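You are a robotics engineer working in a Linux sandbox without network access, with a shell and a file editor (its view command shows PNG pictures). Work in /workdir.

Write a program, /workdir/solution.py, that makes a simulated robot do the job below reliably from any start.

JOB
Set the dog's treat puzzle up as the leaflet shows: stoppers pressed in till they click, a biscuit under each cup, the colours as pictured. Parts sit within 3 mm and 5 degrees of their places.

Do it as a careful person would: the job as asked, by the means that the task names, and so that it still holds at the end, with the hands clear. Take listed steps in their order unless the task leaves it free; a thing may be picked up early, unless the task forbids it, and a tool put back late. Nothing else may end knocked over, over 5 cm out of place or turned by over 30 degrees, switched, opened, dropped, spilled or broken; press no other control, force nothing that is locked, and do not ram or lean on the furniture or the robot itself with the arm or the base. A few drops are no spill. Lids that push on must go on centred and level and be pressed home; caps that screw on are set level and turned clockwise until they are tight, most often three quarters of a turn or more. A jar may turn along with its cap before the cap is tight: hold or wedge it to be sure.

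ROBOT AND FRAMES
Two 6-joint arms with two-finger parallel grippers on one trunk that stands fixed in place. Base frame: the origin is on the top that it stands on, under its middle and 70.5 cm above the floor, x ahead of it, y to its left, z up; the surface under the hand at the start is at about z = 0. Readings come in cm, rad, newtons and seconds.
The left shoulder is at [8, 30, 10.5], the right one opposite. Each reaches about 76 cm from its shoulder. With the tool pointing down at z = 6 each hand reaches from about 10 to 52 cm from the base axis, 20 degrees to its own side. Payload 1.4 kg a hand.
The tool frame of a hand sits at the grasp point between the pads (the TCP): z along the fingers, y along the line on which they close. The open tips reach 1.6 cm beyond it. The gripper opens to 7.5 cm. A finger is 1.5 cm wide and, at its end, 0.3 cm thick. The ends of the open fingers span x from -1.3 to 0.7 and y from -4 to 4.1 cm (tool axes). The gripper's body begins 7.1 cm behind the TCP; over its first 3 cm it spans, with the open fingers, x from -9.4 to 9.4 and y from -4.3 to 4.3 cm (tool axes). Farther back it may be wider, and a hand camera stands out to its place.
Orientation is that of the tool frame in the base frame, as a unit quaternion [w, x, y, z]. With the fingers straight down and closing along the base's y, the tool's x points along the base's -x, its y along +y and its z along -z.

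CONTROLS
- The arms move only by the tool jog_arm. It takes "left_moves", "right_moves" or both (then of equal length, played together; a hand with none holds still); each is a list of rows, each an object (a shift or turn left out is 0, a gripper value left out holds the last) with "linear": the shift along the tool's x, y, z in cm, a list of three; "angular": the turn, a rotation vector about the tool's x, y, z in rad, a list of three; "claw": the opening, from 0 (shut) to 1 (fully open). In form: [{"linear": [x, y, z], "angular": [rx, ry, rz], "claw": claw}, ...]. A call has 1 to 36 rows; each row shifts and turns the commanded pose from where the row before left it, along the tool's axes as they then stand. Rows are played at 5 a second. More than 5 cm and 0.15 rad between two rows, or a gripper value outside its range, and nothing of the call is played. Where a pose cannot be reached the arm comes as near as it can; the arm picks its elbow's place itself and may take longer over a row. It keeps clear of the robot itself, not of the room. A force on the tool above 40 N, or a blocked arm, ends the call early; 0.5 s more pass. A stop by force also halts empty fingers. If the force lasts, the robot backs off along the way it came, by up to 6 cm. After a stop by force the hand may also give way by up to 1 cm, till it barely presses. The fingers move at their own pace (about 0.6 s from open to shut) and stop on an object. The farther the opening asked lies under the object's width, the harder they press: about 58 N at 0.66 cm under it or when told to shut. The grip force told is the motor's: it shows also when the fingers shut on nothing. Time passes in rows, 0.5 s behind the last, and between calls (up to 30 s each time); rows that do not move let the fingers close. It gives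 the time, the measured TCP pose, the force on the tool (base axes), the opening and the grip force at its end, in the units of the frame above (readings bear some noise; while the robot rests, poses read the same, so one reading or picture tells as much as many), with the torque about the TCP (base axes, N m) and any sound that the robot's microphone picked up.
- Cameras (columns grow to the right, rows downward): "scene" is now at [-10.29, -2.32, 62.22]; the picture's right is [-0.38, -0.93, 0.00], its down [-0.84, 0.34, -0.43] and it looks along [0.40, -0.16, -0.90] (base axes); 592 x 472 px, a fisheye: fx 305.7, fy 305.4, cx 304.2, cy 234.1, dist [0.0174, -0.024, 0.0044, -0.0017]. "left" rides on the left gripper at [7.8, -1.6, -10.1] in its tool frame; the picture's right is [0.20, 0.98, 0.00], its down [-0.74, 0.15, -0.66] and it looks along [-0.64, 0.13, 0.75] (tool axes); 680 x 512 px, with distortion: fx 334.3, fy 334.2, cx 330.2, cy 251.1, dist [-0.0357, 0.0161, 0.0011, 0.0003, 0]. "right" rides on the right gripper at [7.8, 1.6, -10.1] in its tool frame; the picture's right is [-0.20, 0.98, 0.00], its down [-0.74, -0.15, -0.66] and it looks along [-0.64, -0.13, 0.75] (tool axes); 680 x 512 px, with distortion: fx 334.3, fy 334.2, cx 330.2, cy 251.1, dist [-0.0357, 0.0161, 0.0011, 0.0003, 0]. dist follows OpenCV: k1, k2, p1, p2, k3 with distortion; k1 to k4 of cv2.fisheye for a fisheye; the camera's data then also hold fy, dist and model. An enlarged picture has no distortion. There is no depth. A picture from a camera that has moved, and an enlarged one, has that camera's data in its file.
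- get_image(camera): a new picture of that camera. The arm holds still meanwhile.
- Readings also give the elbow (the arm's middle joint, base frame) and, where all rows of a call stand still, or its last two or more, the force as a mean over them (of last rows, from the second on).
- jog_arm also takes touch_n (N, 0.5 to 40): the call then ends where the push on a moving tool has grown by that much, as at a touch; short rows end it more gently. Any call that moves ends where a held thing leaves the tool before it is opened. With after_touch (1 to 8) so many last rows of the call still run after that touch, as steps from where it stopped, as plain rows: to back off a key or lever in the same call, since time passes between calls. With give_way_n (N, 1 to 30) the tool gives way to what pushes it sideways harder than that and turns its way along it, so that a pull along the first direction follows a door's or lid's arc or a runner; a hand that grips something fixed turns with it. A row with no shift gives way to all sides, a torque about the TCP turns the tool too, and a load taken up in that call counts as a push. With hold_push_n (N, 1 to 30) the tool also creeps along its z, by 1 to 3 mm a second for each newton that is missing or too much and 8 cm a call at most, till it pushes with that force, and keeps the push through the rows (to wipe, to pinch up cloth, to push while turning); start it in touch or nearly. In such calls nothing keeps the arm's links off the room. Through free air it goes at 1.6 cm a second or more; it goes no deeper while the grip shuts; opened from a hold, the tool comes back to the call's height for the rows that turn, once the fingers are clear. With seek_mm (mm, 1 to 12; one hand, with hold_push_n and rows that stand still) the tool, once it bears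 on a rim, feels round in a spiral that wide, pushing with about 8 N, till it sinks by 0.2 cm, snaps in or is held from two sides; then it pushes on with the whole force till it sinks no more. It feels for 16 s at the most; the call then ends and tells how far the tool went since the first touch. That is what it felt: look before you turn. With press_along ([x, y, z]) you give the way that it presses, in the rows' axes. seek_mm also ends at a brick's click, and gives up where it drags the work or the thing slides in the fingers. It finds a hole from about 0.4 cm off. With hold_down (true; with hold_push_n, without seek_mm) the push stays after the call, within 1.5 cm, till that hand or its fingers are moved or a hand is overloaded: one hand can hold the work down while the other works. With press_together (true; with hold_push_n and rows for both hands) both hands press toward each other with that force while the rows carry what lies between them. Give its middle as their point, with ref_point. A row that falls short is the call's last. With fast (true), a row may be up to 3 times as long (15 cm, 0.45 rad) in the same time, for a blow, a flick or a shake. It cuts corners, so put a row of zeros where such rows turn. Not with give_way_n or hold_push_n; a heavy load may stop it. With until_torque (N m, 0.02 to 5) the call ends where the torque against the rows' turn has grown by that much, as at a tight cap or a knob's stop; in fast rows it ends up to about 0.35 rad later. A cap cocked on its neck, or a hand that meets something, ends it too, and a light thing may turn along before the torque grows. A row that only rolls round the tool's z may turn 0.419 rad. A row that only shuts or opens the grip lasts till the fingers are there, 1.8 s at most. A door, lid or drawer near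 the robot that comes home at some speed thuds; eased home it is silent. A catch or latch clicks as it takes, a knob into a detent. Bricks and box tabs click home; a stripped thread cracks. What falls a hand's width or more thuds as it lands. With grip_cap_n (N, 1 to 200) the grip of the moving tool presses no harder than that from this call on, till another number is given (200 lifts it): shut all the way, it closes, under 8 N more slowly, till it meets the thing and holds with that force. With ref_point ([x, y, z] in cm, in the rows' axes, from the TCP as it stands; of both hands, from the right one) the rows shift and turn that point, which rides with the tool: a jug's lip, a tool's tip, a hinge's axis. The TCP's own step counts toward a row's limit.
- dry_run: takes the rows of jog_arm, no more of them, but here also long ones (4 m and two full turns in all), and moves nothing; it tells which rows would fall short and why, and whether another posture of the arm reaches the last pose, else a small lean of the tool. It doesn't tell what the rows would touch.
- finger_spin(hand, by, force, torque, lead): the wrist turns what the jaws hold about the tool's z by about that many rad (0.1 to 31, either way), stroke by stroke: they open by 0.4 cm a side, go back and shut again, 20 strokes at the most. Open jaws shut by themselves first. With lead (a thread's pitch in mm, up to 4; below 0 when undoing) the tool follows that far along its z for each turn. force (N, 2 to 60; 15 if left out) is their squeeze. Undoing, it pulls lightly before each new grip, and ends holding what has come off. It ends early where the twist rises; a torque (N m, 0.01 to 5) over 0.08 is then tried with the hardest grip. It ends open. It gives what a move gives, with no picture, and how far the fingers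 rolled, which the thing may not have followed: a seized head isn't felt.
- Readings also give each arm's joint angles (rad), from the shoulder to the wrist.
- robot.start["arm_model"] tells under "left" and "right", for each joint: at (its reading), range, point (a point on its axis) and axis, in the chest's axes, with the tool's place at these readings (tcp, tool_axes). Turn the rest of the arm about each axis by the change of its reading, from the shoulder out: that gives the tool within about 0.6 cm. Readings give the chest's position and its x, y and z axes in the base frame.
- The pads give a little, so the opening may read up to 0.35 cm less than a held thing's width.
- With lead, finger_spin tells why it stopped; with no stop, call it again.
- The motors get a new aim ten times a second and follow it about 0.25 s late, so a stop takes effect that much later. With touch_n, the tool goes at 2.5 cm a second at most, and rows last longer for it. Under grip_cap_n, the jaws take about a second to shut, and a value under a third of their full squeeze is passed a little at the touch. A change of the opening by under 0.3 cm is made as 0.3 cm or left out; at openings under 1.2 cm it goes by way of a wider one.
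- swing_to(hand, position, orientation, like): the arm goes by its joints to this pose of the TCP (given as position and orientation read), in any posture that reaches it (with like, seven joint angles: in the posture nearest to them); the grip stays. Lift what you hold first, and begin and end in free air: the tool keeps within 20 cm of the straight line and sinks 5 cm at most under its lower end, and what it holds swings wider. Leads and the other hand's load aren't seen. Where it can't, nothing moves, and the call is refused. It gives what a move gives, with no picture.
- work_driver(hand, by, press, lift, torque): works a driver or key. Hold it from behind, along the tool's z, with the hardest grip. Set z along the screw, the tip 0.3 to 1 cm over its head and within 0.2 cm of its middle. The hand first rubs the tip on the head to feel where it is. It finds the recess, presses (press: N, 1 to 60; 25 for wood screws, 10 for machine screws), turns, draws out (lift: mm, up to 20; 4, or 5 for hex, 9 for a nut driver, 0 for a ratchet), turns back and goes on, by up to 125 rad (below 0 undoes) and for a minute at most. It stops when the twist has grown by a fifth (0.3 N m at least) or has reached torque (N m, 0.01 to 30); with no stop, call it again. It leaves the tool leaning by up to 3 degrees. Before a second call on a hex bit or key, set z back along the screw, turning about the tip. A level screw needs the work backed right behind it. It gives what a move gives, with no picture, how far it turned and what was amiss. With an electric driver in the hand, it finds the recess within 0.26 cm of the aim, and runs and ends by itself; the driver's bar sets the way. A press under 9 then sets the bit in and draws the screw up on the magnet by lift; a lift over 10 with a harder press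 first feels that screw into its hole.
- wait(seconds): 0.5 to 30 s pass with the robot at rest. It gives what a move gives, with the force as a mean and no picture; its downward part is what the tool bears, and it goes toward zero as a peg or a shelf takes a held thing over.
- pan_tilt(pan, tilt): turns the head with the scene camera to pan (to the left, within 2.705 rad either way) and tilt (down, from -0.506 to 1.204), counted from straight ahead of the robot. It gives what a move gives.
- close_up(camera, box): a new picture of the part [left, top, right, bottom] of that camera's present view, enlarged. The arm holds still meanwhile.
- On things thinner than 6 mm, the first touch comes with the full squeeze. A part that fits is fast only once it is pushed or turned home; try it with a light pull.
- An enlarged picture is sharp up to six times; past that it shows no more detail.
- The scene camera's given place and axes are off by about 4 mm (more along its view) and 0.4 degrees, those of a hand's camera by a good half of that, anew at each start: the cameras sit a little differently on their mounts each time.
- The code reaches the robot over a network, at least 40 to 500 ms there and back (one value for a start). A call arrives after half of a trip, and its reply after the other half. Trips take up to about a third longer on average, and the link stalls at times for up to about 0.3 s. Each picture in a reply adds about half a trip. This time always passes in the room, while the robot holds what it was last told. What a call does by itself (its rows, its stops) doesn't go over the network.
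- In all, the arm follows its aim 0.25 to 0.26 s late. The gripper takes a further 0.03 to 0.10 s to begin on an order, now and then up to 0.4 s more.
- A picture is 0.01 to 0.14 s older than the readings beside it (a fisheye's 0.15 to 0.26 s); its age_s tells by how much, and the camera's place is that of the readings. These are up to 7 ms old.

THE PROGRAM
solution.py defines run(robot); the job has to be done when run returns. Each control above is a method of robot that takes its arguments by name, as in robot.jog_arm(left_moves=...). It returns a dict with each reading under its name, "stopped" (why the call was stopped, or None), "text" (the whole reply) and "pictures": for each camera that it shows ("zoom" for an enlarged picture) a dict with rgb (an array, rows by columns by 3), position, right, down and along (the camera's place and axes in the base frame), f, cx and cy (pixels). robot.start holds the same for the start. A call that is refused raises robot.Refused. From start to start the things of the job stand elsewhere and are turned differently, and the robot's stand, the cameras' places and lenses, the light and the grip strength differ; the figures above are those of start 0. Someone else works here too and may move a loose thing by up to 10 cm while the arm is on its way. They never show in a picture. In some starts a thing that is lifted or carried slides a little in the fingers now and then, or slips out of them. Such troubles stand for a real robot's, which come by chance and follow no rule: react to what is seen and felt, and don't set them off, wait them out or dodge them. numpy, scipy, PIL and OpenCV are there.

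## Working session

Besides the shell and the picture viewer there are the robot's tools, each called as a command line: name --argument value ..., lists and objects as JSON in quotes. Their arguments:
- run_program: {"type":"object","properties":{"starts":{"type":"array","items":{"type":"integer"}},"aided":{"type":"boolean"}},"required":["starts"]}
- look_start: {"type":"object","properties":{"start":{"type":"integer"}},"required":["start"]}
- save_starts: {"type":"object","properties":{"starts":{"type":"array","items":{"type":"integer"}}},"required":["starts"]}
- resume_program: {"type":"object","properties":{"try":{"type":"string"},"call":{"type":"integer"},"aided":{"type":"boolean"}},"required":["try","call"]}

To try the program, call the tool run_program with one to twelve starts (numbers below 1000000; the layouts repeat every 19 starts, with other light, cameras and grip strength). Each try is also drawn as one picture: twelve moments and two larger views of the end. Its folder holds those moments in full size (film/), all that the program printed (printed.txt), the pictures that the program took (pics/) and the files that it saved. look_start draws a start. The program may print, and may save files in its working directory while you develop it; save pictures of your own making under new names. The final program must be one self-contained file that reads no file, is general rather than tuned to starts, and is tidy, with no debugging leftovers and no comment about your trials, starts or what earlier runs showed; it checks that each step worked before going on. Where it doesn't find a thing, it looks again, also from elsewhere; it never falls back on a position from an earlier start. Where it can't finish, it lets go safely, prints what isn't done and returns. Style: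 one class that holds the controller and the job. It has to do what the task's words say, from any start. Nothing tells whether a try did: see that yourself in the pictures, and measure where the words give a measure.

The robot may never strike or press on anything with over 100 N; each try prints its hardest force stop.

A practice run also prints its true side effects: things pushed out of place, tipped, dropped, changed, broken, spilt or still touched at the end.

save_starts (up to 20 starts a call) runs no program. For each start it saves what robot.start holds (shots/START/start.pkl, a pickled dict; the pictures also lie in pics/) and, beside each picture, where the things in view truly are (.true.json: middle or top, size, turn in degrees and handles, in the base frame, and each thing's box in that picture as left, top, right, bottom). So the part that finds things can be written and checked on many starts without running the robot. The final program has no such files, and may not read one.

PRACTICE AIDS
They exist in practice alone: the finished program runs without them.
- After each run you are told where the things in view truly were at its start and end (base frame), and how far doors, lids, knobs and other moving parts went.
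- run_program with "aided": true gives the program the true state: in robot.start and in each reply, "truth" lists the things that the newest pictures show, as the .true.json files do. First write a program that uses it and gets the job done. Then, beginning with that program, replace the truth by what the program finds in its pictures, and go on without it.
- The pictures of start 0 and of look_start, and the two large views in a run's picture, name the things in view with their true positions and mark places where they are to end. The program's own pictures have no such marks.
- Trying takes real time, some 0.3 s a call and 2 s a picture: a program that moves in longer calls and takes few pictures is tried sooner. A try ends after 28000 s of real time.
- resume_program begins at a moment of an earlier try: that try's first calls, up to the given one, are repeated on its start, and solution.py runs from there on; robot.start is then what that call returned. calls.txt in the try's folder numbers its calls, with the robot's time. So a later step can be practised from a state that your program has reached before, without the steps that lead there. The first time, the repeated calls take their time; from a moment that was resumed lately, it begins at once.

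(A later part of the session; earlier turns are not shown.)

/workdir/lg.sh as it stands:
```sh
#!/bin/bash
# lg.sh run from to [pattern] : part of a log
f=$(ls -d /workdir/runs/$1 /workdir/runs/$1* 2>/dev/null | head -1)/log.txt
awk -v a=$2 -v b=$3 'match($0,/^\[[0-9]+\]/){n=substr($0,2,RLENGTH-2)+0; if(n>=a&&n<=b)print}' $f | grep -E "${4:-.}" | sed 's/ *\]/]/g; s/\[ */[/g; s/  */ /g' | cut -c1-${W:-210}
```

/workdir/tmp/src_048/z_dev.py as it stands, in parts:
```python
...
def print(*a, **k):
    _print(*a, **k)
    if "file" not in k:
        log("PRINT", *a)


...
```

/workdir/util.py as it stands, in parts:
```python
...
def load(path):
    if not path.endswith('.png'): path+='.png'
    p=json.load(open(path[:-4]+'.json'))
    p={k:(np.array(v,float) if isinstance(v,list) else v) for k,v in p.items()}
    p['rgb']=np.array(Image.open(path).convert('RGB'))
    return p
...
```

```bash
cd /workdir; W=190 ./lg.sh 048_start7 366 380; echo; W=190 ./lg.sh 048_start15 380 402; python3 - <<'EOF'
import pickle,numpy as np
for r,n in ('048_start7',374),('048_start15',395),('048_start7',270):
    F=pickle.load(open(f'/workdir/runs/{r}/fits.pkl','rb'))[0]
    print(r,[(f['views'][0][0],'%.0e'%abs(np.linalg.det(f['T'][:3,:3])-1)) for f in F if abs(f['views'][0][0]-n)<8][-12:])
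EOF
```

```text
[366] jog right 36 {} t 1316.5 P [22.86, -60.44, 30.19] F [-0.3, 1.6, -2.1] gap 3.66 0.0
[367] jog right 18 {} t 1321.0 P [-6.29, -71.68, 27.51] F [-0.2, 0.5, -1.5] gap 3.66 0.0
[368] jog left 36 {} t 1329.3 P [24.28, 25.23, 22.08] F [0.6, 0.4, 0.1] gap 4.89 0.1
[369] jog left 12 {} t 1332.6 P [23.83, 24.69, 7.29] F [0.1, -0.2, 0.1] gap 4.89 0.1
[370] fit biscuit clear 0.89 score 0.75 sight 1.00 col 0.98 at [25.83 25.71 0.21] yaw -3.7 tilt 0.3 d [-0.41 -0.37 0.14 0.38 0.2 -0.27]
[371] jog left 1 {} t 1334.5 P [23.54, 24.28, 7.09] F [0.1, 0.1, -0.1] gap 4.89 0.0
[372] jog left 2 {'touch_n': 12} t 1336.6 P [24.34, 24.5, 4.79] F [0.1, -0.9, 0.7] gap 4.89 0.0
[373] fit biscuit clear 0.92 score 0.79 sight 1.00 col 0.99 at [25.77 25.7 0.27] yaw -3.8 tilt 0.6 d [-0.06 -0.01 0.07 0.2 0.21 -0.12]
[374] jog left 2 {'touch_n': 10} t 1338.9 P [25.05, 24.61, 3.01] F [-0.3, -0.6, 1.2] gap 4.89 0.1
[375] jog left 7 {'grip_cap_n': 200} t 1341.7 P [25.06, 24.62, 2.96] F [-0.3, -0.6, 0.2] gap 2.91 0.2
[376] jog left 7 {'grip_cap_n': 200} t 1344.5 P [25.05, 24.62, 2.95] F [0.0, -0.1, -0.4] gap 3.0 0.0
[377] jog left 7 {'grip_cap_n': 200} t 1347.0 P [25.04, 24.66, 2.95] F [-0.2, -0.6, 0.4] gap 2.73 0.2 heard: crash stopped in row 7 (left hand): the held thing left the tool; the commanded p
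[378] jog left 7 {'grip_cap_n': 200} t 1349.7 P [25.1, 24.6, 2.97] F [0.3, -1.3, 0.0] gap 2.85 0.0
[378] PRINT Setback: the fingers missed the biscuit
[378] RECOVER
[379] jog left 3 {} t 1351.4 P [25.1, 24.58, 3.01] F [0.4, -0.2, -0.1] gap 3.84 0.0
[380] jog left 14 {} t 1355.1 P [24.79, 24.67, 22.45] F [-1.1, 0.5, -1.7] gap 3.84 0.0

[380] fit biscuit clear 0.58 score 0.39 sight 1.00 col 0.95 at [24.74 1.75 1.66] yaw -87.9 tilt 91.1 d [-0.12 0.27 0.01 -1.1 -0.05 -1.24]
[380] fit biscuit clear 0.58 score 0.40 sight 1.00 col 0.94 at [24.79 3.54 1.62] yaw -87.2 tilt 88.9 d [0.01 -0. -0. -0. -0.01 -0.]
[380] fit biscuit clear 0.58 score 0.40 sight 1.00 col 0.94 at [24.78 3.55 1.63] yaw -87.8 tilt 89.0 d [-0.08 0.27 -0.02 -1.05 -0.05 -1.25]
[380] fit biscuit clear 0.58 score 0.39 sight 1.00 col 0.94 at [24.78 3.54 1.63] yaw -87.6 tilt 89.0 d [0. -0. -0. -0. -0. 0.05]
[380] fit biscuit clear 0.57 score 0.32 sight 1.00 col 0.97 at [28.56 3.46 1.66] yaw -92.1 tilt 88.9 d [0.58 0.19 0.01 -1.08 0.03 -1.4]
[380] fit biscuit clear 0.58 score 0.40 sight 1.00 col 0.97 at [28.55 3.46 1.67] yaw -92.2 tilt 88.9 d [-0.01 0. 0.01 -0.02 0. 0.06]
[380] fit biscuit clear 0.58 score 0.33 sight 1.00 col 0.97 at [28.51 1.66 1.7] yaw -92.2 tilt 91.2 d [0.53 0.19 0.05 -1.2 0.03 -1.46]
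[380] fit biscuit clear 0.58 score 0.40 sight 1.00 col 0.97 at [28.55 3.46 1.68] yaw -92.2 tilt 88.9 d [-0.01 0. 0.01 0.11 -0. 0.09]
[380] fit biscuit clear 0.59 score 0.21 sight 1.00 col 0.95 at [28.78 3.07 0.21] yaw -0.0 tilt 1.5 d [0.02 -0.08 0.01 -1.12 0.92 -0.01]
[380] fit biscuit clear 0.59 score 0.21 sight 1.00 col 0.95 at [28.78 3.08 0.21] yaw -0.0 tilt 1.4 d [-0. 0. 0.01 0.08 0.05 -0.01]
[380] fit biscuit clear 0.61 score 0.22 sight 1.00 col 0.96 at [29.17 3.09 1.36] yaw 173.0 tilt 62.4 d [0.02 0.03 0.03 1.82 -2.57 3.67]
[380] fit biscuit clear 0.61 score 0.22 sight 1.00 col 0.96 at [29.17 3.09 1.37] yaw 173.2 tilt 62.9 d [0. 0. 0.01 0.03 -0.46 0.33]
[380] fit biscuit clear 0.37 score 0.16 sight 1.00 col 0.94 at [25.72 1.86 1.62] yaw 104.0 tilt 88.9 d [-0.15 -0.04 -0.03 1.11 0.3 -2.31]
[380] fit biscuit clear 0.37 score 0.16 sight 1.00 col 0.94 at [25.69 1.84 1.62] yaw 103.9 tilt 88.7 d [-0.04 -0.01 -0. 0.14 0.04 -0.33]
[380] fit biscuit clear 0.32 score 0.18 sight 1.00 col 0.68 at [21.99 1.66 2.94] yaw -31.0 tilt 60.3 d [0.57 -0.39 0.01 0.23 0.2 -0.23]
[380] fit biscuit clear 0.31 score 0.17 sight 1.00 col 0.69 at [21.78 1.64 3.31] yaw -30.4 tilt 59.1 d [0. -0.03 -0.03 -0.71 -0.98 0.75]
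[380] fit biscuit clear 0.41 score 0.19 sight 1.00 col 0.93 at [26.25 3.15 1.38] yaw 173.0 tilt 62.2 d [0.22 0.09 0.05 1.98 -2.33 3.85]
[380] fit biscuit clear 0.42 score 0.19 sight 1.00 col 0.93 at [26.25 3.16 1.4] yaw 173.1 tilt 62.8 d [0. 0.01 0.02 0.01 -0.61 0.24]
[380] fit biscuit clear 0.40 score 0.34 sight 0.83 col 0.74 at [21.56 0.43 2.84] yaw 0.0 tilt 61.1 d [0.57 -0.07 0.04 1.36 1.1 -2.37]
[380] fit biscuit clear 0.63 score 0.48 sight 0.81 col 0.67 at [21.66 0.41 3.14] yaw 1.3 tilt 62.3 d [0.23 -0.04 0.04 -0.14 1.21 1.53]
[380] fit biscuit clear 0.44 score 0.17 sight 1.00 col 0.91 at [24.1 1.9 1.59] yaw 103.2 tilt 83.5 d [0.56 0.4 -0.06 6.28 1.75 -4.72]
[380] fit biscuit clear 0.45 score 0.17 sight 1.00 col 0.92 at [24.07 1.91 1.59] yaw 102.1 tilt 82.0 d [-0.03 0.01 -0. 1.5 0.3 -0.76]
[380] fit biscuit clear 0.32 score 0.20 sight 0.80 col 0.93 at [20.8 -0.23 2.21] yaw 17.5 tilt 53.7 d [-0.12 -0.47 -0.06 0.74 -6.42 2.08]
[380] fit biscuit clear 0.31 score 0.18 sight 0.73 col 0.93 at [20.85 -0.26 2.1] yaw 17.6 tilt 53.6 d [-0.01 -0.02 0.03 0.04 -0.07 0.01]
[380] fit biscuit clear 0.30 score 0.17 sight 1.00 col 0.92 at [22.66 0.64 2.22] yaw 12.1 tilt 91.6 d [-0.08 -0.04 0.03 0.4 -1.51 -5.25]
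[380] fit biscuit clear 0.31 score 0.17 sight 0.96 col 0.93 at [21.02 0.32 1.9] yaw 11.1 tilt 88.6 d [0. -0. 0. -0.02 0.16 -1.55]
[380] fit biscuit clear 0.39 score 0.13 sight 1.00 col 0.95 at [30.54 3.74 1.32] yaw -65.4 tilt 56.5 d [0.93 -0.12 -0.01 -3.29 -1.27 0.46]
[380] fit biscuit clear 0.39 score 0.14 sight 1.00 col 0.95 at [30.68 3.73 1.19] yaw -64.4 tilt 55.6 d [0.06 -0.01 -0.01 -0.9 -0.18 1.32]
[380] fit biscuit clear 0.28 score 0.13 sight 1.00 col 0.96 at [29.15 3.69 1.34] yaw -48.2 tilt 60.7 d [-0.26 -0.04 0.01 -0.75 1.83 3.27]
[380] fit biscuit clear 0.29 score 0.12 sight 1.00 col 0.96 at [29.15 3.7 1.34] yaw -48.1 tilt 60.6 d [-0. 0.01 0. -0.07 -0.04 0.17]
[380] fit biscuit clear 0.37 score 0.14 sight 1.00 col 0.86 at [22.01 2.84 1.39] yaw 34.3 tilt 64.5 d [0.13 0.52 0.06 -4. 2.66 3.09]
[380] fit biscuit clear 0.36 score 0.14 sight 1.00 col 0.85 at [22.02 2.83 1.39] yaw 34.8 tilt 65.0 d [0.01 -0.01 -0. -0.38 0.35 0.67]
[380] fit biscuit clear 0.46 score 0.14 sight 1.00 col 0.89 at [20.39 2.35 1.33] yaw 17.4 tilt 60.3 d [-0.22 0.21 -0. 1.96 0.88 -3.69]
[380] fit biscuit clear 0.46 score 0.14 sight 1.00 col 0.89 at [20.39 2.37 1.32] yaw 17.2 tilt 60.5 d [-0. 0.03 -0. 0.01 0.11 -0.22]
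[380] fit biscuit clear 0.27 score 0.13 sight 0.87 col 0.91 at [21.13 -0.85 0.73] yaw 141.9 tilt 26.2 d [0.26 -0.65 0.02 1.31 -2.33 1.1]
[380] fit biscuit clear 0.27 score 0.13 sight 0.89 col 0.91 at [21.23 -0.69 0.73] yaw 142.5 tilt 26.5 d [0.1 0.16 0.01 0.21 -0.53 0.87]
[380] fit biscuit clear 0.41 score 0.19 sight 1.00 col 0.95 at [30.67 3.04 0.68] yaw 177.5 tilt 17.5 d [-0.03 -0.48 -0.03 -0.14 7.53 -0.18]
[380] fit biscuit clear 0.41 score 0.19 sight 1.00 col 0.95 at [30.72 3.04 0.55] yaw 177.4 tilt 16.1 d [-0.04 -0. 0. 0.05 1.42 -0.05]
[380] fit biscuit clear 0.00 score -inf sight 0.00 col 0.00 at [26.18 -19.29 2.29] yaw -1.3 tilt 0.3 d [0. 0. 0. 0. 0. 0.]
[380] fit biscuit clear 0.00 score -inf sight 0.00 col 0.00 at [26.18 -19.29 2.29] yaw -1.3 tilt 0.3 d [0. 0. 0. 0. 0. 0.]
[380] fit biscuit clear 0.00 score -inf sight 0.00 col 0.00 at [26.46 -19.48 2.2] yaw -1.3 tilt 0.3 d [0. 0. 0. 0. 0. 0.]
[380] fit biscuit clear 0.00 score -inf sight 0.00 col 0.00 at [26.46 -19.48 2.2] yaw -1.3 tilt 0.3 d [0. 0. 0. 0. 0. 0.]
[380] fit biscuit clear 0.61 score 0.22 sight 1.00 col 0.96 at [29.18 3.09 1.39] yaw 173.0 tilt 64.0 d [0.01 0. 0.01 0. -1.08 0.03]
[380] fit biscuit clear 0.60 score 0.21 sight 1.00 col 0.96 at [29.21 3.09 1.39] yaw 172.9 tilt 64.4 d [0.03 -0. 0.01 -0.01 -0.46 0.04]
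[380] fit biscuit clear 0.48 score 0.14 sight 1.00 col 0.95 at [28.84 3.52 1.38] yaw 176.1 tilt 62.8 d [-0.34 0.12 -0.05 -1.52 3.77 -0.38]
[380] fit biscuit clear 0.48 score 0.14 sight 1.00 col 0.95 at [28.82 3.51 1.39] yaw 176.3 tilt 62.0 d [-0.02 -0.01 0.01 -0.32 0.69 -0.45]
[380] fit biscuit clear 0.49 score 0.14 sight 1.00 col 0.95 at [29.08 2.9 1.43] yaw 173.1 tilt 65.7 d [-0.06 0.11 0.02 -0.37 -0.31 -0.45]
[380] fit biscuit clear 0.49 score 0.14 sight 1.00 col 0.95 at [29.07 2.89 1.45] yaw 173.0 tilt 65.9 d [-0.02 -0. 0.02 -0.15 -0.2 -0.39]
[380] fit biscuit clear 0.60 score 0.21 sight 1.00 col 0.96 at [29.28 3.09 1.01] yaw 175.4 tilt 42.1 d [0.17 -0.02 -0. -0.58 2.34 -0.6]
[380] fit biscuit clear 0.58 score 0.21 sight 1.00 col 0.96 at [29.28 3.08 1.02] yaw 174.8 tilt 41.8 d [0. -0.01 0.01 -0.23 0.37 -0.83]
[380] fit biscuit clear 0.57 score 0.21 sight 1.00 col 0.96 at [29.48 3.08 1.55] yaw 161.9 tilt 82.4 d [0.11 0.01 -0.02 0.18 1.99 0.99]
[380] fit biscuit clear 0.57 score 0.22 sight 1.00 col 0.96 at [29.48 3.08 1.55] yaw 162.3 tilt 82.2 d [-0. -0. -0. 0. 0.2 -0.01]
[380] fit biscuit clear 0.59 score 0.21 sight 1.00 col 0.95 at [28.76 3.08 0.22] yaw -0.0 tilt 1.7 d [-0.02 0. 0.01 0.09 0.39 -0.]
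[380] fit biscuit clear 0.59 score 0.21 sight 1.00 col 0.95 at [28.77 3.07 0.22] yaw -0.1 tilt 2.1 d [0.01 -0.01 0. -0.31 0.28 -0.01]
[380] fit biscuit clear 0.45 score 0.13 sight 1.00 col 0.95 at [28.46 2.9 0.41] yaw 1.1 tilt 22.0 d [-0.23 0.13 -0. -0.64 -3.26 1.18]
[380] fit biscuit clear 0.45 score 0.13 sight 1.00 col 0.95 at [28.4 2.9 0.53] yaw 2.0 tilt 22.2 d [0.02 0. -0. -0.12 -0.56 0.89]
[380] fit biscuit clear 0.51 score 0.13 sight 1.00 col 0.95 at [28.73 3.5 0.4] yaw -0.2 tilt 19.6 d [0.03 0.12 0. 0.76 -0.31 -0.13]
[380] fit biscuit clear 0.50 score 0.13 sight 1.00 col 0.95 at [28.73 3.5 0.4] yaw -0.2 tilt 19.8 d [0. 0. -0. 0.23 -0.02 -0.06]
[380] fit biscuit clear 0.61 score 0.21 sight 1.00 col 0.96 at [29.15 3.07 0.42] yaw 0.4 tilt 18.1 d [0.15 0. 0.02 -0.12 0.26 -0.05]
[380] fit biscuit clear 0.56 score 0.22 sight 1.00 col 0.96 at [28.95 3.07 0.41] yaw 0.2 tilt 17.9 d [-0.2 -0.01 -0.01 -0.21 0.29 -0.29]
[380] fit biscuit clear 0.56 score 0.21 sight 1.00 col 0.95 at [28.56 3.09 0.39] yaw -0.5 tilt 18.3 d [0.17 0.02 -0.03 1.33 -3.38 -0.5]
[380] fit biscuit clear 0.58 score 0.21 sight 1.00 col 0.95 at [28.58 3.09 0.36] yaw -1.0 tilt 17.9 d [0.02 0. -0.02 0.15 -0.41 -0.48]
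[380] fit biscuit clear 0.64 score 0.48 sight 0.80 col 0.67 at [21.64 0.41 3.16] yaw 1.4 tilt 62.7 d [-0.01 -0. 0.02 -0. 0.36 0.02]
[380] fit biscuit clear 0.64 score 0.48 sight 0.80 col 0.67 at [21.64 0.41 3.17] yaw 1.4 tilt 62.7 d [-0.01 0. 0.01 -0. -0.04 0.02]
[380] fit biscuit clear 0.49 score 0.27 sight 0.67 col 0.37 at [22.14 -0.03 3.16] yaw 3.9 tilt 60.8 d [0.46 -0.13 -0.03 -0.69 -3.81 4.12]
[380] fit biscuit clear 0.49 score 0.26 sight 0.69 col 0.37 at [22.1 -0.02 3.28] yaw 5.2 tilt 59.8 d [0.03 -0. -0.01 0.32 -0.9 0.88]
[380] fit biscuit clear 0.47 score 0.26 sight 0.79 col 0.59 at [21.95 0.65 3.22] yaw 3.0 tilt 66.1 d [0.26 -0.06 0.02 -1.08 1.77 3.66]
[380] fit biscuit clear 0.53 score 0.25 sight 0.83 col 0.58 at [21.83 0.62 3.43] yaw 11.5 tilt 71.0 d [-0.05 -0.04 0.08 1.26 4.77 4.16]
[380] fit biscuit clear 0.59 score 0.35 sight 0.80 col 0.41 at [22.03 0.38 3.09] yaw -0.3 tilt 46.0 d [0.28 -0.04 0.03 -1.56 3.39 0.97]
[380] fit biscuit clear 0.59 score 0.36 sight 0.78 col 0.42 at [21.97 0.38 3.21] yaw -0.4 tilt 46.2 d [0.01 -0. -0.01 0.04 0.21 -0.11]
[380] fit biscuit clear 0.61 score 0.39 sight 0.76 col 0.51 at [21.78 0.42 3.55] yaw 5.0 tilt 79.1 d [0.3 0.01 -0.05 0.07 -3.52 -0.99]
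[380] fit biscuit clear 0.61 score 0.40 sight 0.76 col 0.52 at [21.78 0.42 3.55] yaw 4.8 tilt 79.0 d [-0. 0. 0. 0.01 -0.12 -0.13]
[380] fit biscuit clear 0.61 score 0.22 sight 1.00 col 0.95 at [29.18 3.09 1.39] yaw -7.0 tilt 63.9 d [0.01 0. 0.02 -0.01 -1.06 0.02]
[380] fit biscuit clear 0.59 score 0.21 sight 1.00 col 0.96 at [29.43 3.08 1.39] yaw -6.9 tilt 64.0 d [0.24 -0.01 0. 0.01 -0.07 0.11]
[380] fit biscuit clear 0.49 score 0.14 sight 1.00 col 0.95 at [29.09 2.9 1.42] yaw -6.7 tilt 65.4 d [-0.27 0.12 0.02 -0.28 -0.48 -0.18]
[380] fit biscuit clear 0.49 score 0.14 sight 1.00 col 0.95 at [29.08 2.89 1.44] yaw -7.3 tilt 65.5 d [-0.01 -0.01 0.01 -0.14 0. -0.94]
[380] fit biscuit clear 0.47 score 0.13 sight 1.00 col 0.95 at [28.83 3.54 1.39] yaw -5.4 tilt 64.7 d [-0.56 0.14 -0.04 -0.34 1.73 0.48]
[380] fit biscuit clear 0.47 score 0.13 sight 1.00 col 0.95 at [28.83 3.53 1.39] yaw -4.8 tilt 63.6 d [0. -0. -0. -0.46 1.05 -0.42]
[380] fit biscuit clear 0.57 score 0.21 sight 1.00 col 0.97 at [29.49 3.08 1.54] yaw -17.9 tilt 82.3 d [-0.1 0.01 -0.03 0.17 1.68 0.91]
[380] fit biscuit clear 0.57 score 0.21 sight 1.00 col 0.97 at [29.48 3.08 1.54] yaw -17.5 tilt 82.1 d [-0. 0. -0. 0. 0.21 -0.]
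[380] fit biscuit clear 0.59 score 0.21 sight 1.00 col 0.96 at [29.28 3.08 1.] yaw -4.5 tilt 42.0 d [-0.04 -0.02 -0.01 -0.75 2.01 -0.73]
[380] fit biscuit clear 0.58 score 0.21 sight 1.00 col 0.96 at [29.28 3.08 1.01] yaw -4.7 tilt 41.8 d [-0. -0. 0.01 -0.06 0.22 -0.27]
[380] fit biscuit clear 0.59 score 0.22 sight 1.00 col 0.96 at [28.76 3.08 0.22] yaw 180.0 tilt 1.6 d [-0.02 0. 0.01 0.08 0.3 -0.]
[380] fit biscuit clear 0.59 score 0.21 sight 1.00 col 0.96 at [28.77 3.08 0.22] yaw 180.0 tilt 1.7 d [0.01 0. 0.01 -0.02 0.1 -0.]
[380] fit biscuit clear 0.50 score 0.12 sight 1.00 col 0.96 at [28.74 3.54 0.42] yaw 179.0 tilt 22.3 d [0.05 0.16 0.02 3.2 -2.63 -1.01]
[380] fit biscuit clear 0.49 score 0.13 sight 1.00 col 0.96 at [28.67 3.55 0.56] yaw 178.1 tilt 23.0 d [0. 0.01 0. 0.63 -0.59 -0.88]
[380] fit biscuit clear 0.45 score 0.13 sight 1.00 col 0.95 at [28.45 2.89 0.4] yaw -179.0 tilt 22.0 d [-0.24 0.12 -0.01 -0.95 -2.76 1.05]
[380] fit biscuit clear 0.45 score 0.12 sight 1.00 col 0.95 at [28.37 2.9 0.52] yaw -178.3 tilt 21.9 d [-0.01 0.01 -0. 0.09 -0.4 0.65]
[380] fit biscuit clear 0.57 score 0.21 sight 1.00 col 0.96 at [28.56 3.09 0.38] yaw 179.5 tilt 18.3 d [0.17 0.01 -0.03 1.24 -3.08 -0.52]
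[380] fit biscuit clear 0.57 score 0.21 sight 1.00 col 0.96 at [28.57 3.09 0.36] yaw 179.2 tilt 17.9 d [0.01 0. -0.02 0.03 -0.44 -0.31]
[380] fit biscuit clear 0.56 score 0.22 sight 1.00 col 0.96 at [28.97 3.07 0.39] yaw -179.7 tilt 18.3 d [-0.04 -0.01 -0.01 -0.75 0.37 -0.26]
[380] fit biscuit clear 0.56 score 0.22 sight 1.00 col 0.96 at [28.96 3.06 0.39] yaw -179.9 tilt 18.1 d [-0. -0. -0. -0.18 0.21 -0.29]
[380] fit biscuit clear 0.64 score 0.49 sight 0.80 col 0.69 at [21.64 0.41 3.16] yaw -178.6 tilt 62.7 d [-0.01 -0. 0.02 -0.01 0.35 0.03]
[380] fit biscuit clear 0.65 score 0.48 sight 0.80 col 0.69 at [21.64 0.41 3.17] yaw -178.6 tilt 62.7 d [-0.01 0. 0.01 -0. 0.04 0.02]
[380] fit biscuit clear 0.48 score 0.25 sight 0.79 col 0.52 at [21.95 0.65 3.22] yaw -176.8 tilt 66.4 d [0.26 -0.07 0.02 -0.97 1.99 3.65]
[380] fit biscuit clear 0.52 score 0.28 sight 0.79 col 0.54 at [21.84 0.61 3.41] yaw -170.0 tilt 70.3 d [-0.04 -0.04 0.06 1.01 3.75 3.44]
[380] fit biscuit clear 0.52 score 0.25 sight 0.69 col 0.40 at [22.15 -0.01 3.14] yaw -175.4 tilt 59.6 d [0.47 -0.11 -0.05 -0.12 -4.94 3.85]
[380] fit biscuit clear 0.49 score 0.27 sight 0.69 col 0.38 at [22.11 -0.02 3.27] yaw -174.0 tilt 59.5 d [0.03 -0.02 -0. -0.2 -0.19 1.77]
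[380] fit biscuit clear 0.60 score 0.40 sight 0.76 col 0.45 at [21.78 0.42 3.55] yaw -175.0 tilt 79.1 d [0.3 0.01 -0.05 0.14 -3.68 -1.31]
[380] fit biscuit clear 0.61 score 0.40 sight 0.76 col 0.45 at [21.78 0.42 3.55] yaw -174.9 tilt 79.0 d [0. -0. 0. -0.01 -0.03 0.2]
< truncated lines 119-1163 >
...41 at [26.91 -20.13 2.71] yaw -24.5 tilt 22.7 d [-0.09 -0.02 0.07 1.42 1.26 -2.75]
[391] fit biscuit clear 0.89 score 0.54 sight 0.61 col 0.41 at [27.32 -19.67 2.31] yaw -13.2 tilt 5.8 d [0.13 -0.06 -0.11 -7.12 -2.61 -0.78]
[391] fit biscuit clear 0.97 score 0.73 sight 0.50 col 0.42 at [27.22 -19.7 2.12] yaw -17.8 tilt 2.7 d [-0.1 -0.03 -0.19 -3.68 1.57 -4.77]
[391] fit biscuit clear 0.84 score 0.44 sight 0.61 col 0.42 at [27.44 -20.09 2.79] yaw -10.6 tilt 15.2 d [-0.02 -0.09 0.19 0.68 6.84 -1.27]
[391] fit biscuit clear 0.84 score 0.45 sight 0.61 col 0.42 at [27.42 -20.1 2.82] yaw -11.5 tilt 14.0 d [0.01 -0.03 0.17 0.3 1.53 -0.87]
[391] fit biscuit clear 0.92 score 0.48 sight 0.59 col 0.40 at [26.81 -19.88 2.65] yaw -15.9 tilt 23.3 d [-0.05 -0.02 0.03 1.6 0.71 -0.73]
[391] fit biscuit clear 0.91 score 0.49 sight 0.59 col 0.40 at [26.8 -19.88 2.67] yaw -16.0 tilt 23.5 d [-0. -0. 0.01 0.02 0.21 -0.09]
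[391] fit biscuit clear 0.93 score 0.52 sight 0.65 col 0.41 at [27.11 -20. 2.49] yaw -23.9 tilt 13.3 d [-0.12 0.06 -0.11 5.56 -2.04 -5.81]
[391] fit biscuit clear 0.87 score 0.39 sight 0.70 col 0.41 at [27.04 -20.07 2.73] yaw -24.3 tilt 13.7 d [-0.07 -0.07 0.24 0.65 2.69 -0.4]
[391] fit biscuit clear 0.84 score 0.46 sight 0.61 col 0.41 at [27.43 -19.54 2.63] yaw -16.9 tilt 13.7 d [0.01 -0.06 0.02 -6.09 4.96 0.77]
[391] fit biscuit clear 0.86 score 0.51 sight 0.59 col 0.40 at [27.39 -19.58 2.57] yaw -16.8 tilt 11.1 d [-0.04 -0.05 -0.06 -2.59 0.9 0.13]
[391] fit biscuit clear 0.87 score 0.44 sight 0.59 col 0.42 at [27.52 -20.05 2.86] yaw -18.2 tilt 14.7 d [-0.13 -0.16 0.1 -2.21 9.52 -1.69]
[391] fit biscuit clear 0.87 score 0.47 sight 0.59 col 0.41 at [27.46 -20.07 2.82] yaw -19.7 tilt 13.7 d [-0.02 -0.04 0.1 -1. 2.39 -1.91]
[391] fit biscuit clear 0.92 score 0.56 sight 0.61 col 0.41 at [26.84 -19.6 2.48] yaw -18.3 tilt 21.3 d [-0.19 0.07 -0.12 1.93 3.23 -1.16]
[391] fit biscuit clear 0.93 score 0.54 sight 0.74 col 0.42 at [26.88 -19.68 2.54] yaw -13.7 tilt 19.6 d [0.01 -0.06 -0.08 -1.36 -1.41 4.94]
[391] fit biscuit clear 0.97 score 0.68 sight 0.52 col 0.40 at [27.16 -19.83 2.26] yaw -5.9 tilt 5.5 d [-0.03 -0.01 -0.08 -1.19 0.01 -4.88]
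[391] fit biscuit clear 0.98 score 0.63 sight 0.54 col 0.41 at [27.13 -19.86 2.31] yaw -12.1 tilt 6.7 d [-0.06 -0.01 -0.09 -1.18 0.52 -6.21]
[391] fit biscuit clear 0.89 score 0.47 sight 0.70 col 0.41 at [27.11 -20.09 2.7] yaw -18.8 tilt 18.6 d [-0.07 0.13 -0.13 7.29 -4.54 -6.6]
[391] fit biscuit clear 0.88 score 0.43 sight 0.67 col 0.41 at [27. -20.12 2.78] yaw -21.7 tilt 18.3 d [-0.12 -0.03 0.08 1.01 2.2 -2.92]
[391] fit biscuit clear 0.84 score 0.52 sight 0.61 col 0.41 at [27.34 -19.59 2.42] yaw -12.4 tilt 9.1 d [0.11 -0.02 -0.05 -4.4 -0.5 -0.3]
[391] fit biscuit clear 0.88 score 0.52 sight 0.61 col 0.41 at [27.3 -19.65 2.31] yaw -13.3 tilt 6.1 d [-0.04 -0.05 -0.11 -3.37 -0.12 -1.03]
[391] fit biscuit clear 0.84 score 0.45 sight 0.61 col 0.42 at [27.43 -20.08 2.8] yaw -11.0 tilt 14.0 d [-0.07 -0.12 0.15 -0.25 8.68 -1.79]
[391] fit biscuit clear 0.84 score 0.46 sight 0.61 col 0.42 at [27.39 -20.1 2.83] yaw -12.1 tilt 12.4 d [-0. -0.04 0.17 0.33 2.36 -1.2]
[391] fit biscuit clear 0.92 score 0.49 sight 0.59 col 0.40 at [26.82 -19.87 2.7] yaw -14.8 tilt 23.2 d [-0.09 -0.04 0.04 1.04 1.67 -0.5]
[391] fit biscuit clear 0.93 score 0.46 sight 0.59 col 0.40 at [26.83 -19.88 2.7] yaw -14.7 tilt 22.9 d [0.01 -0. 0. -0.01 -0.3 0.03]
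[391] fit biscuit clear 0.86 score 0.42 sight 0.93 col 0.91 at [27.04 -11.93 3.2] yaw 142.6 tilt 63.2 d [-0.05 0.14 -0.24 -0.56 0.34 -0.24]
[391] fit biscuit clear 0.86 score 0.41 sight 0.98 col 0.91 at [27.03 -11.91 3.19] yaw 142.2 tilt 63.5 d [-0.07 0.18 -0.26 0.09 0.28 -0.21]
[391] fit biscuit clear 0.83 score 0.37 sight 0.96 col 0.92 at [27.33 -11.89 3.42] yaw 143.5 tilt 68.3 d [-0.03 0.04 -0.08 0.38 -1.03 -0.4]
[391] fit biscuit clear 0.83 score 0.35 sight 0.98 col 0.92 at [27.34 -11.86 3.37] yaw 141.8 tilt 67.8 d [-0.02 0.11 -0.17 -0.45 -0.28 -1.35]
[391] fit biscuit clear 0.82 score 0.33 sight 1.00 col 0.91 at [26.86 -12.57 3.34] yaw 142.8 tilt 57.7 d [-0.01 -0.28 -0.07 -3.43 -3.18 1.96]
[391] fit biscuit clear 0.83 score 0.31 sight 1.00 col 0.91 at [26.86 -12.55 3.31] yaw 143.2 tilt 57.5 d [-0. 0.02 -0.03 -0.13 -0.08 0.43]
[391] fit biscuit clear 0.84 score 0.40 sight 0.94 col 0.92 at [27.01 -11.95 3.55] yaw -176.7 tilt 84.8 d [0.04 -0.01 -0.06 1.35 0.71 -0.27]
[391] fit biscuit clear 0.83 score 0.40 sight 0.94 col 0.92 at [27.01 -11.96 3.57] yaw -176.1 tilt 84.9 d [-0.02 0.07 -0.1 0.09 0.04 0.06]
[391] fit biscuit clear 0.87 score 0.40 sight 1.00 col 0.92 at [27.14 -12.29 2.98] yaw 140.1 tilt 44.5 d [-0.07 -0.17 -0.08 -0.15 1.63 6.91]
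[391] fit biscuit clear 0.87 score 0.40 sight 1.00 col 0.91 at [27.07 -12.19 2.8] yaw 142.7 tilt 44.8 d [-0.1 0.18 -0.3 0.3 -0.02 2.32]
[391] fit biscuit clear 0.94 score 0.66 sight 0.52 col 0.42 at [27.13 -19.84 2.22] yaw 172.4 tilt 6.7 d [-0.03 -0.01 -0.08 -1.56 -0.27 -4.97]
[391] fit biscuit clear 0.98 score 0.57 sight 0.59 col 0.41 at [27.09 -19.88 2.26] yaw 167.0 tilt 8.2 d [-0.08 -0.02 -0.1 -1.34 0.81 -5.36]
[391] fit biscuit clear 0.89 score 0.54 sight 0.61 col 0.42 at [27.33 -19.65 2.33] yaw 166.3 tilt 6.4 d [0.14 -0.05 -0.09 -6.86 -2.42 -0.81]
[391] fit biscuit clear 0.98 score 0.69 sight 0.50 col 0.41 at [27.22 -19.67 2.1] yaw 164.5 tilt 3.0 d [-0.11 -0.02 -0.22 -3.27 1.6 -1.97]
[391] fit biscuit clear 0.91 score 0.43 sight 0.67 col 0.42 at [27. -20.1 2.59] yaw 176.4 tilt 23.4 d [-0.13 0.13 -0.2 6.45 4.7 8.99]
[391] fit biscuit clear 0.88 score 0.43 sight 0.67 col 0.42 at [26.93 -20.14 2.75] yaw 174.2 tilt 22.5 d [-0.1 -0.01 0.01 1.4 0.96 -2.32]
[391] fit biscuit clear 0.89 score 0.49 sight 0.59 col 0.41 at [26.83 -19.9 2.72] yaw 164.0 tilt 23.1 d [-0.06 -0.03 -0.04 0.84 0.62 -0.27]
[391] fit biscuit clear 0.89 score 0.49 sight 0.59 col 0.41 at [26.82 -19.89 2.7] yaw 163.8 tilt 23.3 d [-0.01 0.01 -0.02 0.13 0.19 -0.22]
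[391] fit biscuit clear 0.84 score 0.45 sight 0.61 col 0.40 at [27.41 -20.09 2.79] yaw 168.2 tilt 14.5 d [-0.05 -0.1 0.19 0.39 7.92 -2.04]
[391] fit biscuit clear 0.87 score 0.47 sight 0.59 col 0.41 at [27.38 -20.11 2.84] yaw 167.1 tilt 12.8 d [0. -0.04 0.19 0.54 2.4 -1.06]
[391] fit biscuit clear 0.80 score 0.46 sight 0.61 col 0.42 at [27.48 -19.56 2.7] yaw 164.6 tilt 14.1 d [0.04 -0.09 -0.05 -7.79 2.39 -0.17]
[391] fit biscuit clear 0.85 score 0.51 sight 0.59 col 0.42 at [27.44 -19.63 2.6] yaw 163.5 tilt 10.6 d [-0.04 -0.07 -0.1 -3.83 0.52 -1.27]
[391] fit biscuit clear 0.92 score 0.55 sight 0.63 col 0.42 at [27.11 -19.99 2.48] yaw 158.9 tilt 12.8 d [-0.13 0.05 -0.1 5.02 -1.09 -5.38]
[391] fit biscuit clear 0.88 score 0.41 sight 0.70 col 0.42 at [26.99 -20.05 2.71] yaw 158.0 tilt 14.3 d [-0.12 -0.06 0.23 0.19 3.97 -0.9]
[391] fit biscuit clear 0.91 score 0.49 sight 0.61 col 0.42 at [26.8 -19.82 2.65] yaw 165.1 tilt 23.3 d [-0.23 -0.16 0.07 -5.25 6.49 2.36]
[391] fit biscuit clear 0.90 score 0.46 sight 0.61 col 0.42 at [26.82 -19.85 2.69] yaw 166.0 tilt 23.1 d [0.03 -0.03 0.04 -0.66 -0.23 1.14]
[391] fit biscuit clear 0.86 score 0.39 sight 0.61 col 0.41 at [27.56 -19.97 2.81] yaw 163.7 tilt 15.7 d [-0.1 -0.11 0.06 -0.92 6.95 -0.95]
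[391] fit biscuit clear 0.89 score 0.45 sight 0.59 col 0.42 at [27.52 -20.02 2.83] yaw 162.2 tilt 14.2 d [-0. -0.08 0.16 -1.81 2.56 -2.14]
[391] fit biscuit clear 0.97 score 0.68 sight 0.52 col 0.41 at [27.16 -19.83 2.26] yaw 174.1 tilt 5.5 d [-0.03 -0.01 -0.08 -1.22 0.01 -4.88]
[391] fit biscuit clear 0.98 score 0.62 sight 0.54 col 0.42 at [27.13 -19.86 2.31] yaw 168.0 tilt 6.8 d [-0.06 -0.01 -0.09 -1.23 0.6 -6.12]
[391] fit biscuit clear 0.84 score 0.53 sight 0.61 col 0.42 at [27.34 -19.59 2.43] yaw 167.8 tilt 9.2 d [0.1 -0.01 -0.05 -4.2 -0.34 -0.25]
[391] fit biscuit clear 0.88 score 0.53 sight 0.61 col 0.41 at [27.3 -19.64 2.31] yaw 166.6 tilt 6.2 d [-0.04 -0.05 -0.12 -3.36 -0.29 -1.18]
[391] fit biscuit clear 0.89 score 0.47 sight 0.70 col 0.43 at [27.16 -20.07 2.68] yaw 160.9 tilt 16.4 d [-0.02 0.15 -0.16 9.33 -6.51 -6.85]
[391] fit biscuit clear 0.88 score 0.41 sight 0.70 col 0.43 at [27.07 -20.14 2.82] yaw 158.8 tilt 16.6 d [-0.09 -0.07 0.15 0.23 2.13 -2.09]
[391] fit biscuit clear 0.88 score 0.45 sight 0.61 col 0.42 at [26.83 -19.88 2.69] yaw 165.4 tilt 22.7 d [-0.07 -0.04 0.04 0.8 1.02 -0.39]
[391] fit biscuit clear 0.92 score 0.47 sight 0.61 col 0.42 at [26.83 -19.88 2.71] yaw 165.0 tilt 23.0 d [-0.01 0. 0.02 0.2 0.38 -0.4]
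[391] fit biscuit clear 0.84 score 0.45 sight 0.61 col 0.40 at [27.44 -20.09 2.8] yaw 169.2 tilt 15.6 d [-0.06 -0.13 0.15 -1.29 7.41 -1.96]
[391] fit biscuit clear 0.84 score 0.46 sight 0.61 col 0.40 at [27.42 -20.1 2.82] yaw 168.3 tilt 14.3 d [0.01 -0.03 0.16 0.31 1.72 -0.95]
[391] fit biscuit clear 0.91 score 0.65 sight 0.74 col 0.96 at [27.34 -12.71 2.28] yaw -39.3 tilt 22.7 d [-0.23 0.22 -0.31 0.08 0.03 0.]
[391] fit biscuit clear 0.80 score 0.76 sight 0.59 col 0.85 at [27.55 -12.85 1.97] yaw -39.3 tilt 22.7 d [-0.02 0.09 -0.62 0.21 -0.04 0.05]
[391] fit biscuit clear 0.85 score 0.41 sight 1.00 col 0.89 at [27.59 -12.78 2.31] yaw -39.2 tilt 23.6 d [0.03 0.15 -0.28 -0.4 -0.88 0.25]
[391] fit biscuit clear 0.85 score 0.46 sight 0.92 col 0.94 at [27.61 -12.64 2.16] yaw -39.2 tilt 23.2 d [0.04 0.29 -0.43 -0.25 -0.46 0.12]
[391] fit biscuit clear 0.86 score 0.39 sight 0.96 col 0.91 at [27.52 -12.67 2.24] yaw -39.3 tilt 23.1 d [-0.05 0.27 -0.35 -0.05 -0.4 0.14]
[391] fit biscuit clear 0.85 score 0.45 sight 1.00 col 0.92 at [27.56 -12.92 2.56] yaw -39.3 tilt 22.8 d [-0.01 0.02 -0.03 0.03 0.04 -0.01]
[391] fit biscuit clear 0.65 score 0.24 sight 1.00 col 0.96 at [26.68 -11.74 3.02] yaw -34.0 tilt 63.9 d [-0.34 0.15 -0.14 0.06 0.09 0.07]
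[391] fit biscuit clear 0.79 score 0.38 sight 0.71 col 0.85 at [26.97 -11.87 2.83] yaw -34.0 tilt 63.8 d [-0.05 0.02 -0.34 0.06 0.07 0.05]
[391] fit biscuit clear 0.87 score 0.37 sight 1.00 col 0.89 at [27.04 -11.9 3.24] yaw -34.1 tilt 63.7 d [0.02 -0.01 0.08 -0.08 -0.06 -0.01]
[391] fit biscuit clear 0.86 score 0.33 sight 1.00 col 0.96 at [27.05 -11.89 3.29] yaw -34.1 tilt 63.7 d [0.03 -0. 0.13 -0.02 -0.04 -0.05]
[391] fit biscuit clear 0.86 score 0.36 sight 1.00 col 0.95 at [27.04 -11.82 3.21] yaw -34.0 tilt 63.8 d [0.02 0.07 0.05 0.01 0.04 0.06]
[391] fit biscuit clear 0.88 score 0.42 sight 0.93 col 0.96 at [27.01 -11.87 3.13] yaw -34.1 tilt 63.7 d [-0.01 0.02 -0.04 -0.03 -0. 0.03]
[391] fit biscuit clear 0.96 score 0.72 sight 0.43 col 0.34 at [27.18 -19.6 2.06] yaw -17.8 tilt 2.6 d [-0.04 0.09 -0.07 -0.14 0.1 -0.01]
[391] fit biscuit clear 0.98 score 0.72 sight 0.50 col 0.46 at [27.11 -19.51 2.06] yaw -17.8 tilt 2.6 d [-0.11 0.19 -0.06 -0.17 0.07 -0.01]
[391] fit biscuit clear 0.97 score 0.72 sight 0.46 col 0.36 at [27.22 -19.53 1.99] yaw -17.8 tilt 2.7 d [0. 0.17 -0.13 -0.14 0.02 -0.01]
[391] fit biscuit clear 0.98 score 0.71 sight 0.50 col 0.42 at [27.19 -19.69 2.03] yaw -17.8 tilt 2.5 d [-0.03 0.01 -0.09 -0.24 0.2 -0.01]
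[391] fit biscuit clear 0.97 score 0.65 sight 0.46 col 0.33 at [27. -19.69 1.8] yaw -12.1 tilt 6.7 d [-0.14 0.17 -0.51 0.02 -0.14 0.01]
[391] fit biscuit clear 0.98 score 0.60 sight 0.54 col 0.46 at [26.96 -19.64 1.97] yaw -12.1 tilt 6.7 d [-0.17 0.22 -0.35 -0. -0.04 0.]
[391] fit biscuit clear 0.95 score 0.59 sight 0.48 col 0.37 at [27.03 -19.63 1.78] yaw -12.1 tilt 6.7 d [-0.11 0.23 -0.53 0.03 -0.18 0.02]
[391] fit biscuit clear 0.99 score 0.59 sight 0.54 col 0.41 at [27.04 -19.8 1.95] yaw -12.1 tilt 6.7 d [-0.09 0.06 -0.36 -0. -0.08 0.01]
[391] fit biscuit clear 0.77 score 0.37 sight 0.73 col 0.85 at [27. -11.89 2.82] yaw 142.2 tilt 63.5 d [-0.03 0.02 -0.37 -0.01 0.06 0.12]
[391] fit biscuit clear 0.88 score 0.37 sight 1.00 col 0.86 at [27.04 -11.9 3.24] yaw 142.2 tilt 63.4 d [0.01 0.01 0.05 -0.04 -0.02 0.01]
[391] fit biscuit clear 0.86 score 0.33 sight 1.00 col 0.95 at [27.05 -11.9 3.3] yaw 142.2 tilt 63.4 d [0.02 0.01 0.11 -0.03 -0.04 -0.04]
[391] fit biscuit clear 0.81 score 0.35 sight 0.89 col 0.89 at [27.12 -11.93 3.03] yaw 142.2 tilt 63.5 d [0.09 -0.02 -0.16 0.03 0.06 0.08]
[391] fit biscuit clear 0.86 score 0.41 sight 0.93 col 0.91 at [27.02 -11.88 3.14] yaw 142.2 tilt 63.5 d [-0.01 0.02 -0.05 -0.02 0. 0.03]
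[391] fit biscuit clear 0.97 score 0.71 sight 0.43 col 0.35 at [27.19 -19.58 2.09] yaw 164.5 tilt 2.8 d [-0.03 0.09 -0.02 -0.19 0.07 -0.01]
[391] fit biscuit clear 0.98 score 0.70 sight 0.48 col 0.46 at [27.12 -19.49 2.09] yaw 164.5 tilt 2.9 d [-0.11 0.19 -0.01 -0.18 0.05 -0.01]
[391] fit biscuit clear 0.94 score 0.74 sight 0.43 col 0.37 at [27.24 -19.51 2.02] yaw 164.5 tilt 2.9 d [0.01 0.17 -0.09 -0.2 -0.04 -0.01]
[391] fit biscuit clear 0.98 score 0.69 sight 0.50 col 0.41 at [27.2 -19.66 2.04] yaw 164.5 tilt 2.7 d [-0.02 0.01 -0.06 -0.26 0.19 -0.01]
[391] fit biscuit clear 0.97 score 0.65 sight 0.46 col 0.35 at [26.99 -19.69 1.79] yaw 168.0 tilt 6.8 d [-0.14 0.17 -0.52 0.02 -0.14 0.01]
[391] fit biscuit clear 0.98 score 0.59 sight 0.57 col 0.47 at [26.96 -19.65 2.] yaw 168.0 tilt 6.8 d [-0.17 0.21 -0.31 -0.01 -0.06 0.01]
[391] fit biscuit clear 0.95 score 0.59 sight 0.48 col 0.37 at [27.02 -19.63 1.79] yaw 168.0 tilt 6.8 d [-0.11 0.23 -0.53 0.02 -0.18 0.02]
[391] fit biscuit clear 0.99 score 0.58 sight 0.57 col 0.41 at [27.05 -19.81 2.] yaw 168.0 tilt 6.9 d [-0.09 0.05 -0.31 -0.06 -0.04 0.01]
[392] jog right 2 {} t 1378.2 P [27.8, -13.86, 8.93] F [-0.3, -0.3, -1.1] gap 4.79 0.2
[393] jog right 2 {'touch_n': 12} t 1379.9 P [27.63, -13.41, 6.67] F [0.0, 0.2, 0.4] gap 4.79 0.0
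[394] fit biscuit clear 0.90 score 0.67 sight 0.61 col 0.96 at [27.45 -12.47 2.03] yaw -35.0 tilt 22.9 d [-0.11 0.47 -0.56 -0.09 -0.1 4.3]
[395] jog right 2 {'touch_n': 10} t 1382.0 P [27.14, -13.04, 4.13] F [-0.4, 0.1, 3.2] gap 4.78 0.0
[396] jog right 1 {'touch_n': 10} t 1382.9 P [27.2, -13.09, 4.12] F [-0.3, -2.5, 0.9] gap 4.78 0.1
[397] jog right 1 {'touch_n': 10} t 1383.7 P [27.29, -12.8, 4.11] F [0.3, 0.5, 0.3] gap 4.79 0.1
[398] jog right 7 {'grip_cap_n': 200} t 1386.2 P [27.31, -12.65, 3.9] F [-0.6, -0.1, 0.7] gap 2.92 1.9
[399] jog right 7 {'grip_cap_n': 200} t 1388.5 P [27.28, -12.61, 3.87] F [-0.5, 0.6, -0.3] gap 3.01 0.1
[400] jog right 7 {'grip_cap_n': 200} t 1390.6 P [27.19, -12.73, 4.02] F [0.0, -1.1, 0.3] gap 2.74 0.1 heard: crash stopped in row 5 (right hand): the held thing left the tool; the commanded
[401] jog right 7 {'grip_cap_n': 200} t 1393.1 P [27.2, -12.79, 4.02] F [1.0, 0.1, -0.1] gap 2.83 0.0
[401] PRINT Setback: the fingers missed the biscuit
[401] RECOVER
[402] jog right 3 {} t 1394.5 P [27.19, -12.77, 4.02] F [-0.7, -0.6, -0.8] gap 3.83 0.1
048_start7 [(370, '7e-07'), (373, '2e-05')]
048_start15 [(391, '8e-11'), (389, '6e-07'), (391, '6e-07'), (389, '6e-10'), (391, '6e-10'), (389, '8e-11'), (391, '8e-11'), (389, '6e-07'), (391, '6e-07'), (389, '6e-10'), (391, '6e-10'), (394, '9e-07')]
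048_start7 [(266, '7e-16'), (266, '1e-15'), (266, '3e-15'), (266, '3e-15'), (269, '1e-10'), (273, '4e-09')]
```

```bash
cd /workdir; cat > tmp/lad.py <<'EOF'
import pickle,glob,sys,numpy as np
for d in sorted(glob.glob('/workdir/runs/04[3-9]_start*')+glob.glob('/workdir/runs/05*_start*')):
    try: R=pickle.load(open(d+'/replies.pkl','rb'))
    except Exception: continue
    seqs=[];last=-9
    for n,name,kw,r in R:
        if name=='jog_arm' and kw.get('grip_cap_n')==200:
            h='left' if 'left_moves' in kw else 'right'
            if n!=last+1: seqs.append([])
            last=n; seqs[-1].append('%.2f/%.1f%s'%(r[h+'_finger_gap'],r[h+'_gripper_force'],'X' if 'crash' in r.get('heard','') else ''))
    if seqs: print(d[14:],' | '.join(' '.join(s) for s in seqs))
EOF
python3 tmp/lad.py; ls runs | tr '\n' ' ' | cut -c1-900
```

```text
043_start14 3.12/0.1 2.89/3.8 | 2.89/1.6 2.85/4.7 | 2.89/1.5 2.85/4.4
043_start15 2.90/0.0 2.87/3.8 | 2.89/1.1 2.86/4.8 | 2.88/1.3 2.86/4.1
043_start16 2.88/0.4 2.86/4.0 | 2.88/1.1 2.86/4.8 | 2.88/1.9 2.86/4.3
043_start17 2.88/0.3 2.86/4.4 | 3.10/0.1 2.86/3.8
043_start6 3.10/0.0 2.85/4.1 | 2.88/1.2 2.85/4.2 | 2.88/1.0 2.85/4.5
044_start12 2.88/0.6 2.86/4.6 | 2.88/0.3 2.86/4.2
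044_start17 2.88/0.7 2.86/4.3 | 2.88/1.5 2.86/4.0 | 2.88/1.0 2.86/4.2
045_start1 3.10/0.1 2.86/3.2
045_start12 2.88/0.4 2.84/3.6 | 2.90/0.1 2.86/3.5
045_start17 2.90/0.1 2.86/2.6 | 2.88/1.4 2.86/4.9
045_start2 3.11/0.1 2.85/2.8 | 2.89/0.6 2.85/5.0
046_start12 3.10/0.1 2.84/3.8 | 2.88/1.7 2.84/4.2 | 2.88/1.5 2.84/4.4
046_start13 2.89/0.7 2.86/3.9 | 2.89/1.3 2.86/3.7 | 2.88/0.7 2.85/4.3
046_start8 3.10/0.1 2.85/3.5 | 2.88/1.6 2.85/4.4 | 2.88/1.5 2.85/4.5
047_start0 3.11/0.1 3.02/0.0 2.91/0.1 2.82/15.3 | 3.11/0.0 3.02/0.1 2.91/0.1 2.82/15.5 | 2.91/2.4 2.85/3.0 | 3.09/0.0 2.86/3.8 | 2.89/0.2 2.86/3.9 | 2.89/0.8 2.86/4.8
047_start7 2.91/0.0 2.85/3.2 | 2.88/1.4 2.85/5.2
048_start0 2.89/0.1 2.86/3.7 | 2.89/0.9 2.86/4.7 | 2.87/0.8 2.86/5.1 | 2.90/0.1 2.86/3.7
048_start15 3.11/0.1 3.01/0.0 2.92/0.0 2.81/13.7 | 2.92/1.9 3.01/0.1 2.74/0.1X 2.83/0.0 | 3.13/0.1 3.04/0.1 2.93/0.1 2.83/0.1
048_start3 3.11/0.1 2.86/3.7 | 2.88/1.3 2.86/4.7 | 2.90/0.9 2.86/4.0 | 2.88/1.1 2.86/3.8
048_start4 2.91/0.4 2.86/3.8
048_start7 2.88/0.9 2.85/3.4 | 2.91/0.2 3.00/0.0 2.73/0.2X 2.85/0.0
002_start1 003_start0 004_start0 005_start0 006_start0 007_start0 008_start0 009_start0 010_start0 011_start0 012_start0 013_start0 013_start1 013_start2 014_start2 015_start1 016_start1 017_start1 018_start1 018_start2 019_start1 020_start1 021_start1 022_start3 022_start4 022_start5 023_start3 024_start3 025_start3 026_start3 027_start3 028_start3 029_start3 030_start3 031_start3 032_start3 033_start3 034_start3 035_start3 036_start3 037_start3 038_start3 039_start5 040_start3 040_start4 040_start6 040_start7 040_start8 040_start9 041_start4 042_start10 042_start11 042_start6 042_start7 042_start8 042_start9 043_start12 043_start13 043_start14 043_start15 043_start16 043_start17 043_start6 043_start8 044_start12 044_start17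 045_start1 045_start12 045_start17 045_start2 046_start12 046_start13 046_start17 046_start8 047_start0 047_start15 047_start4 047_start7 048_start0 048_start10 048
```

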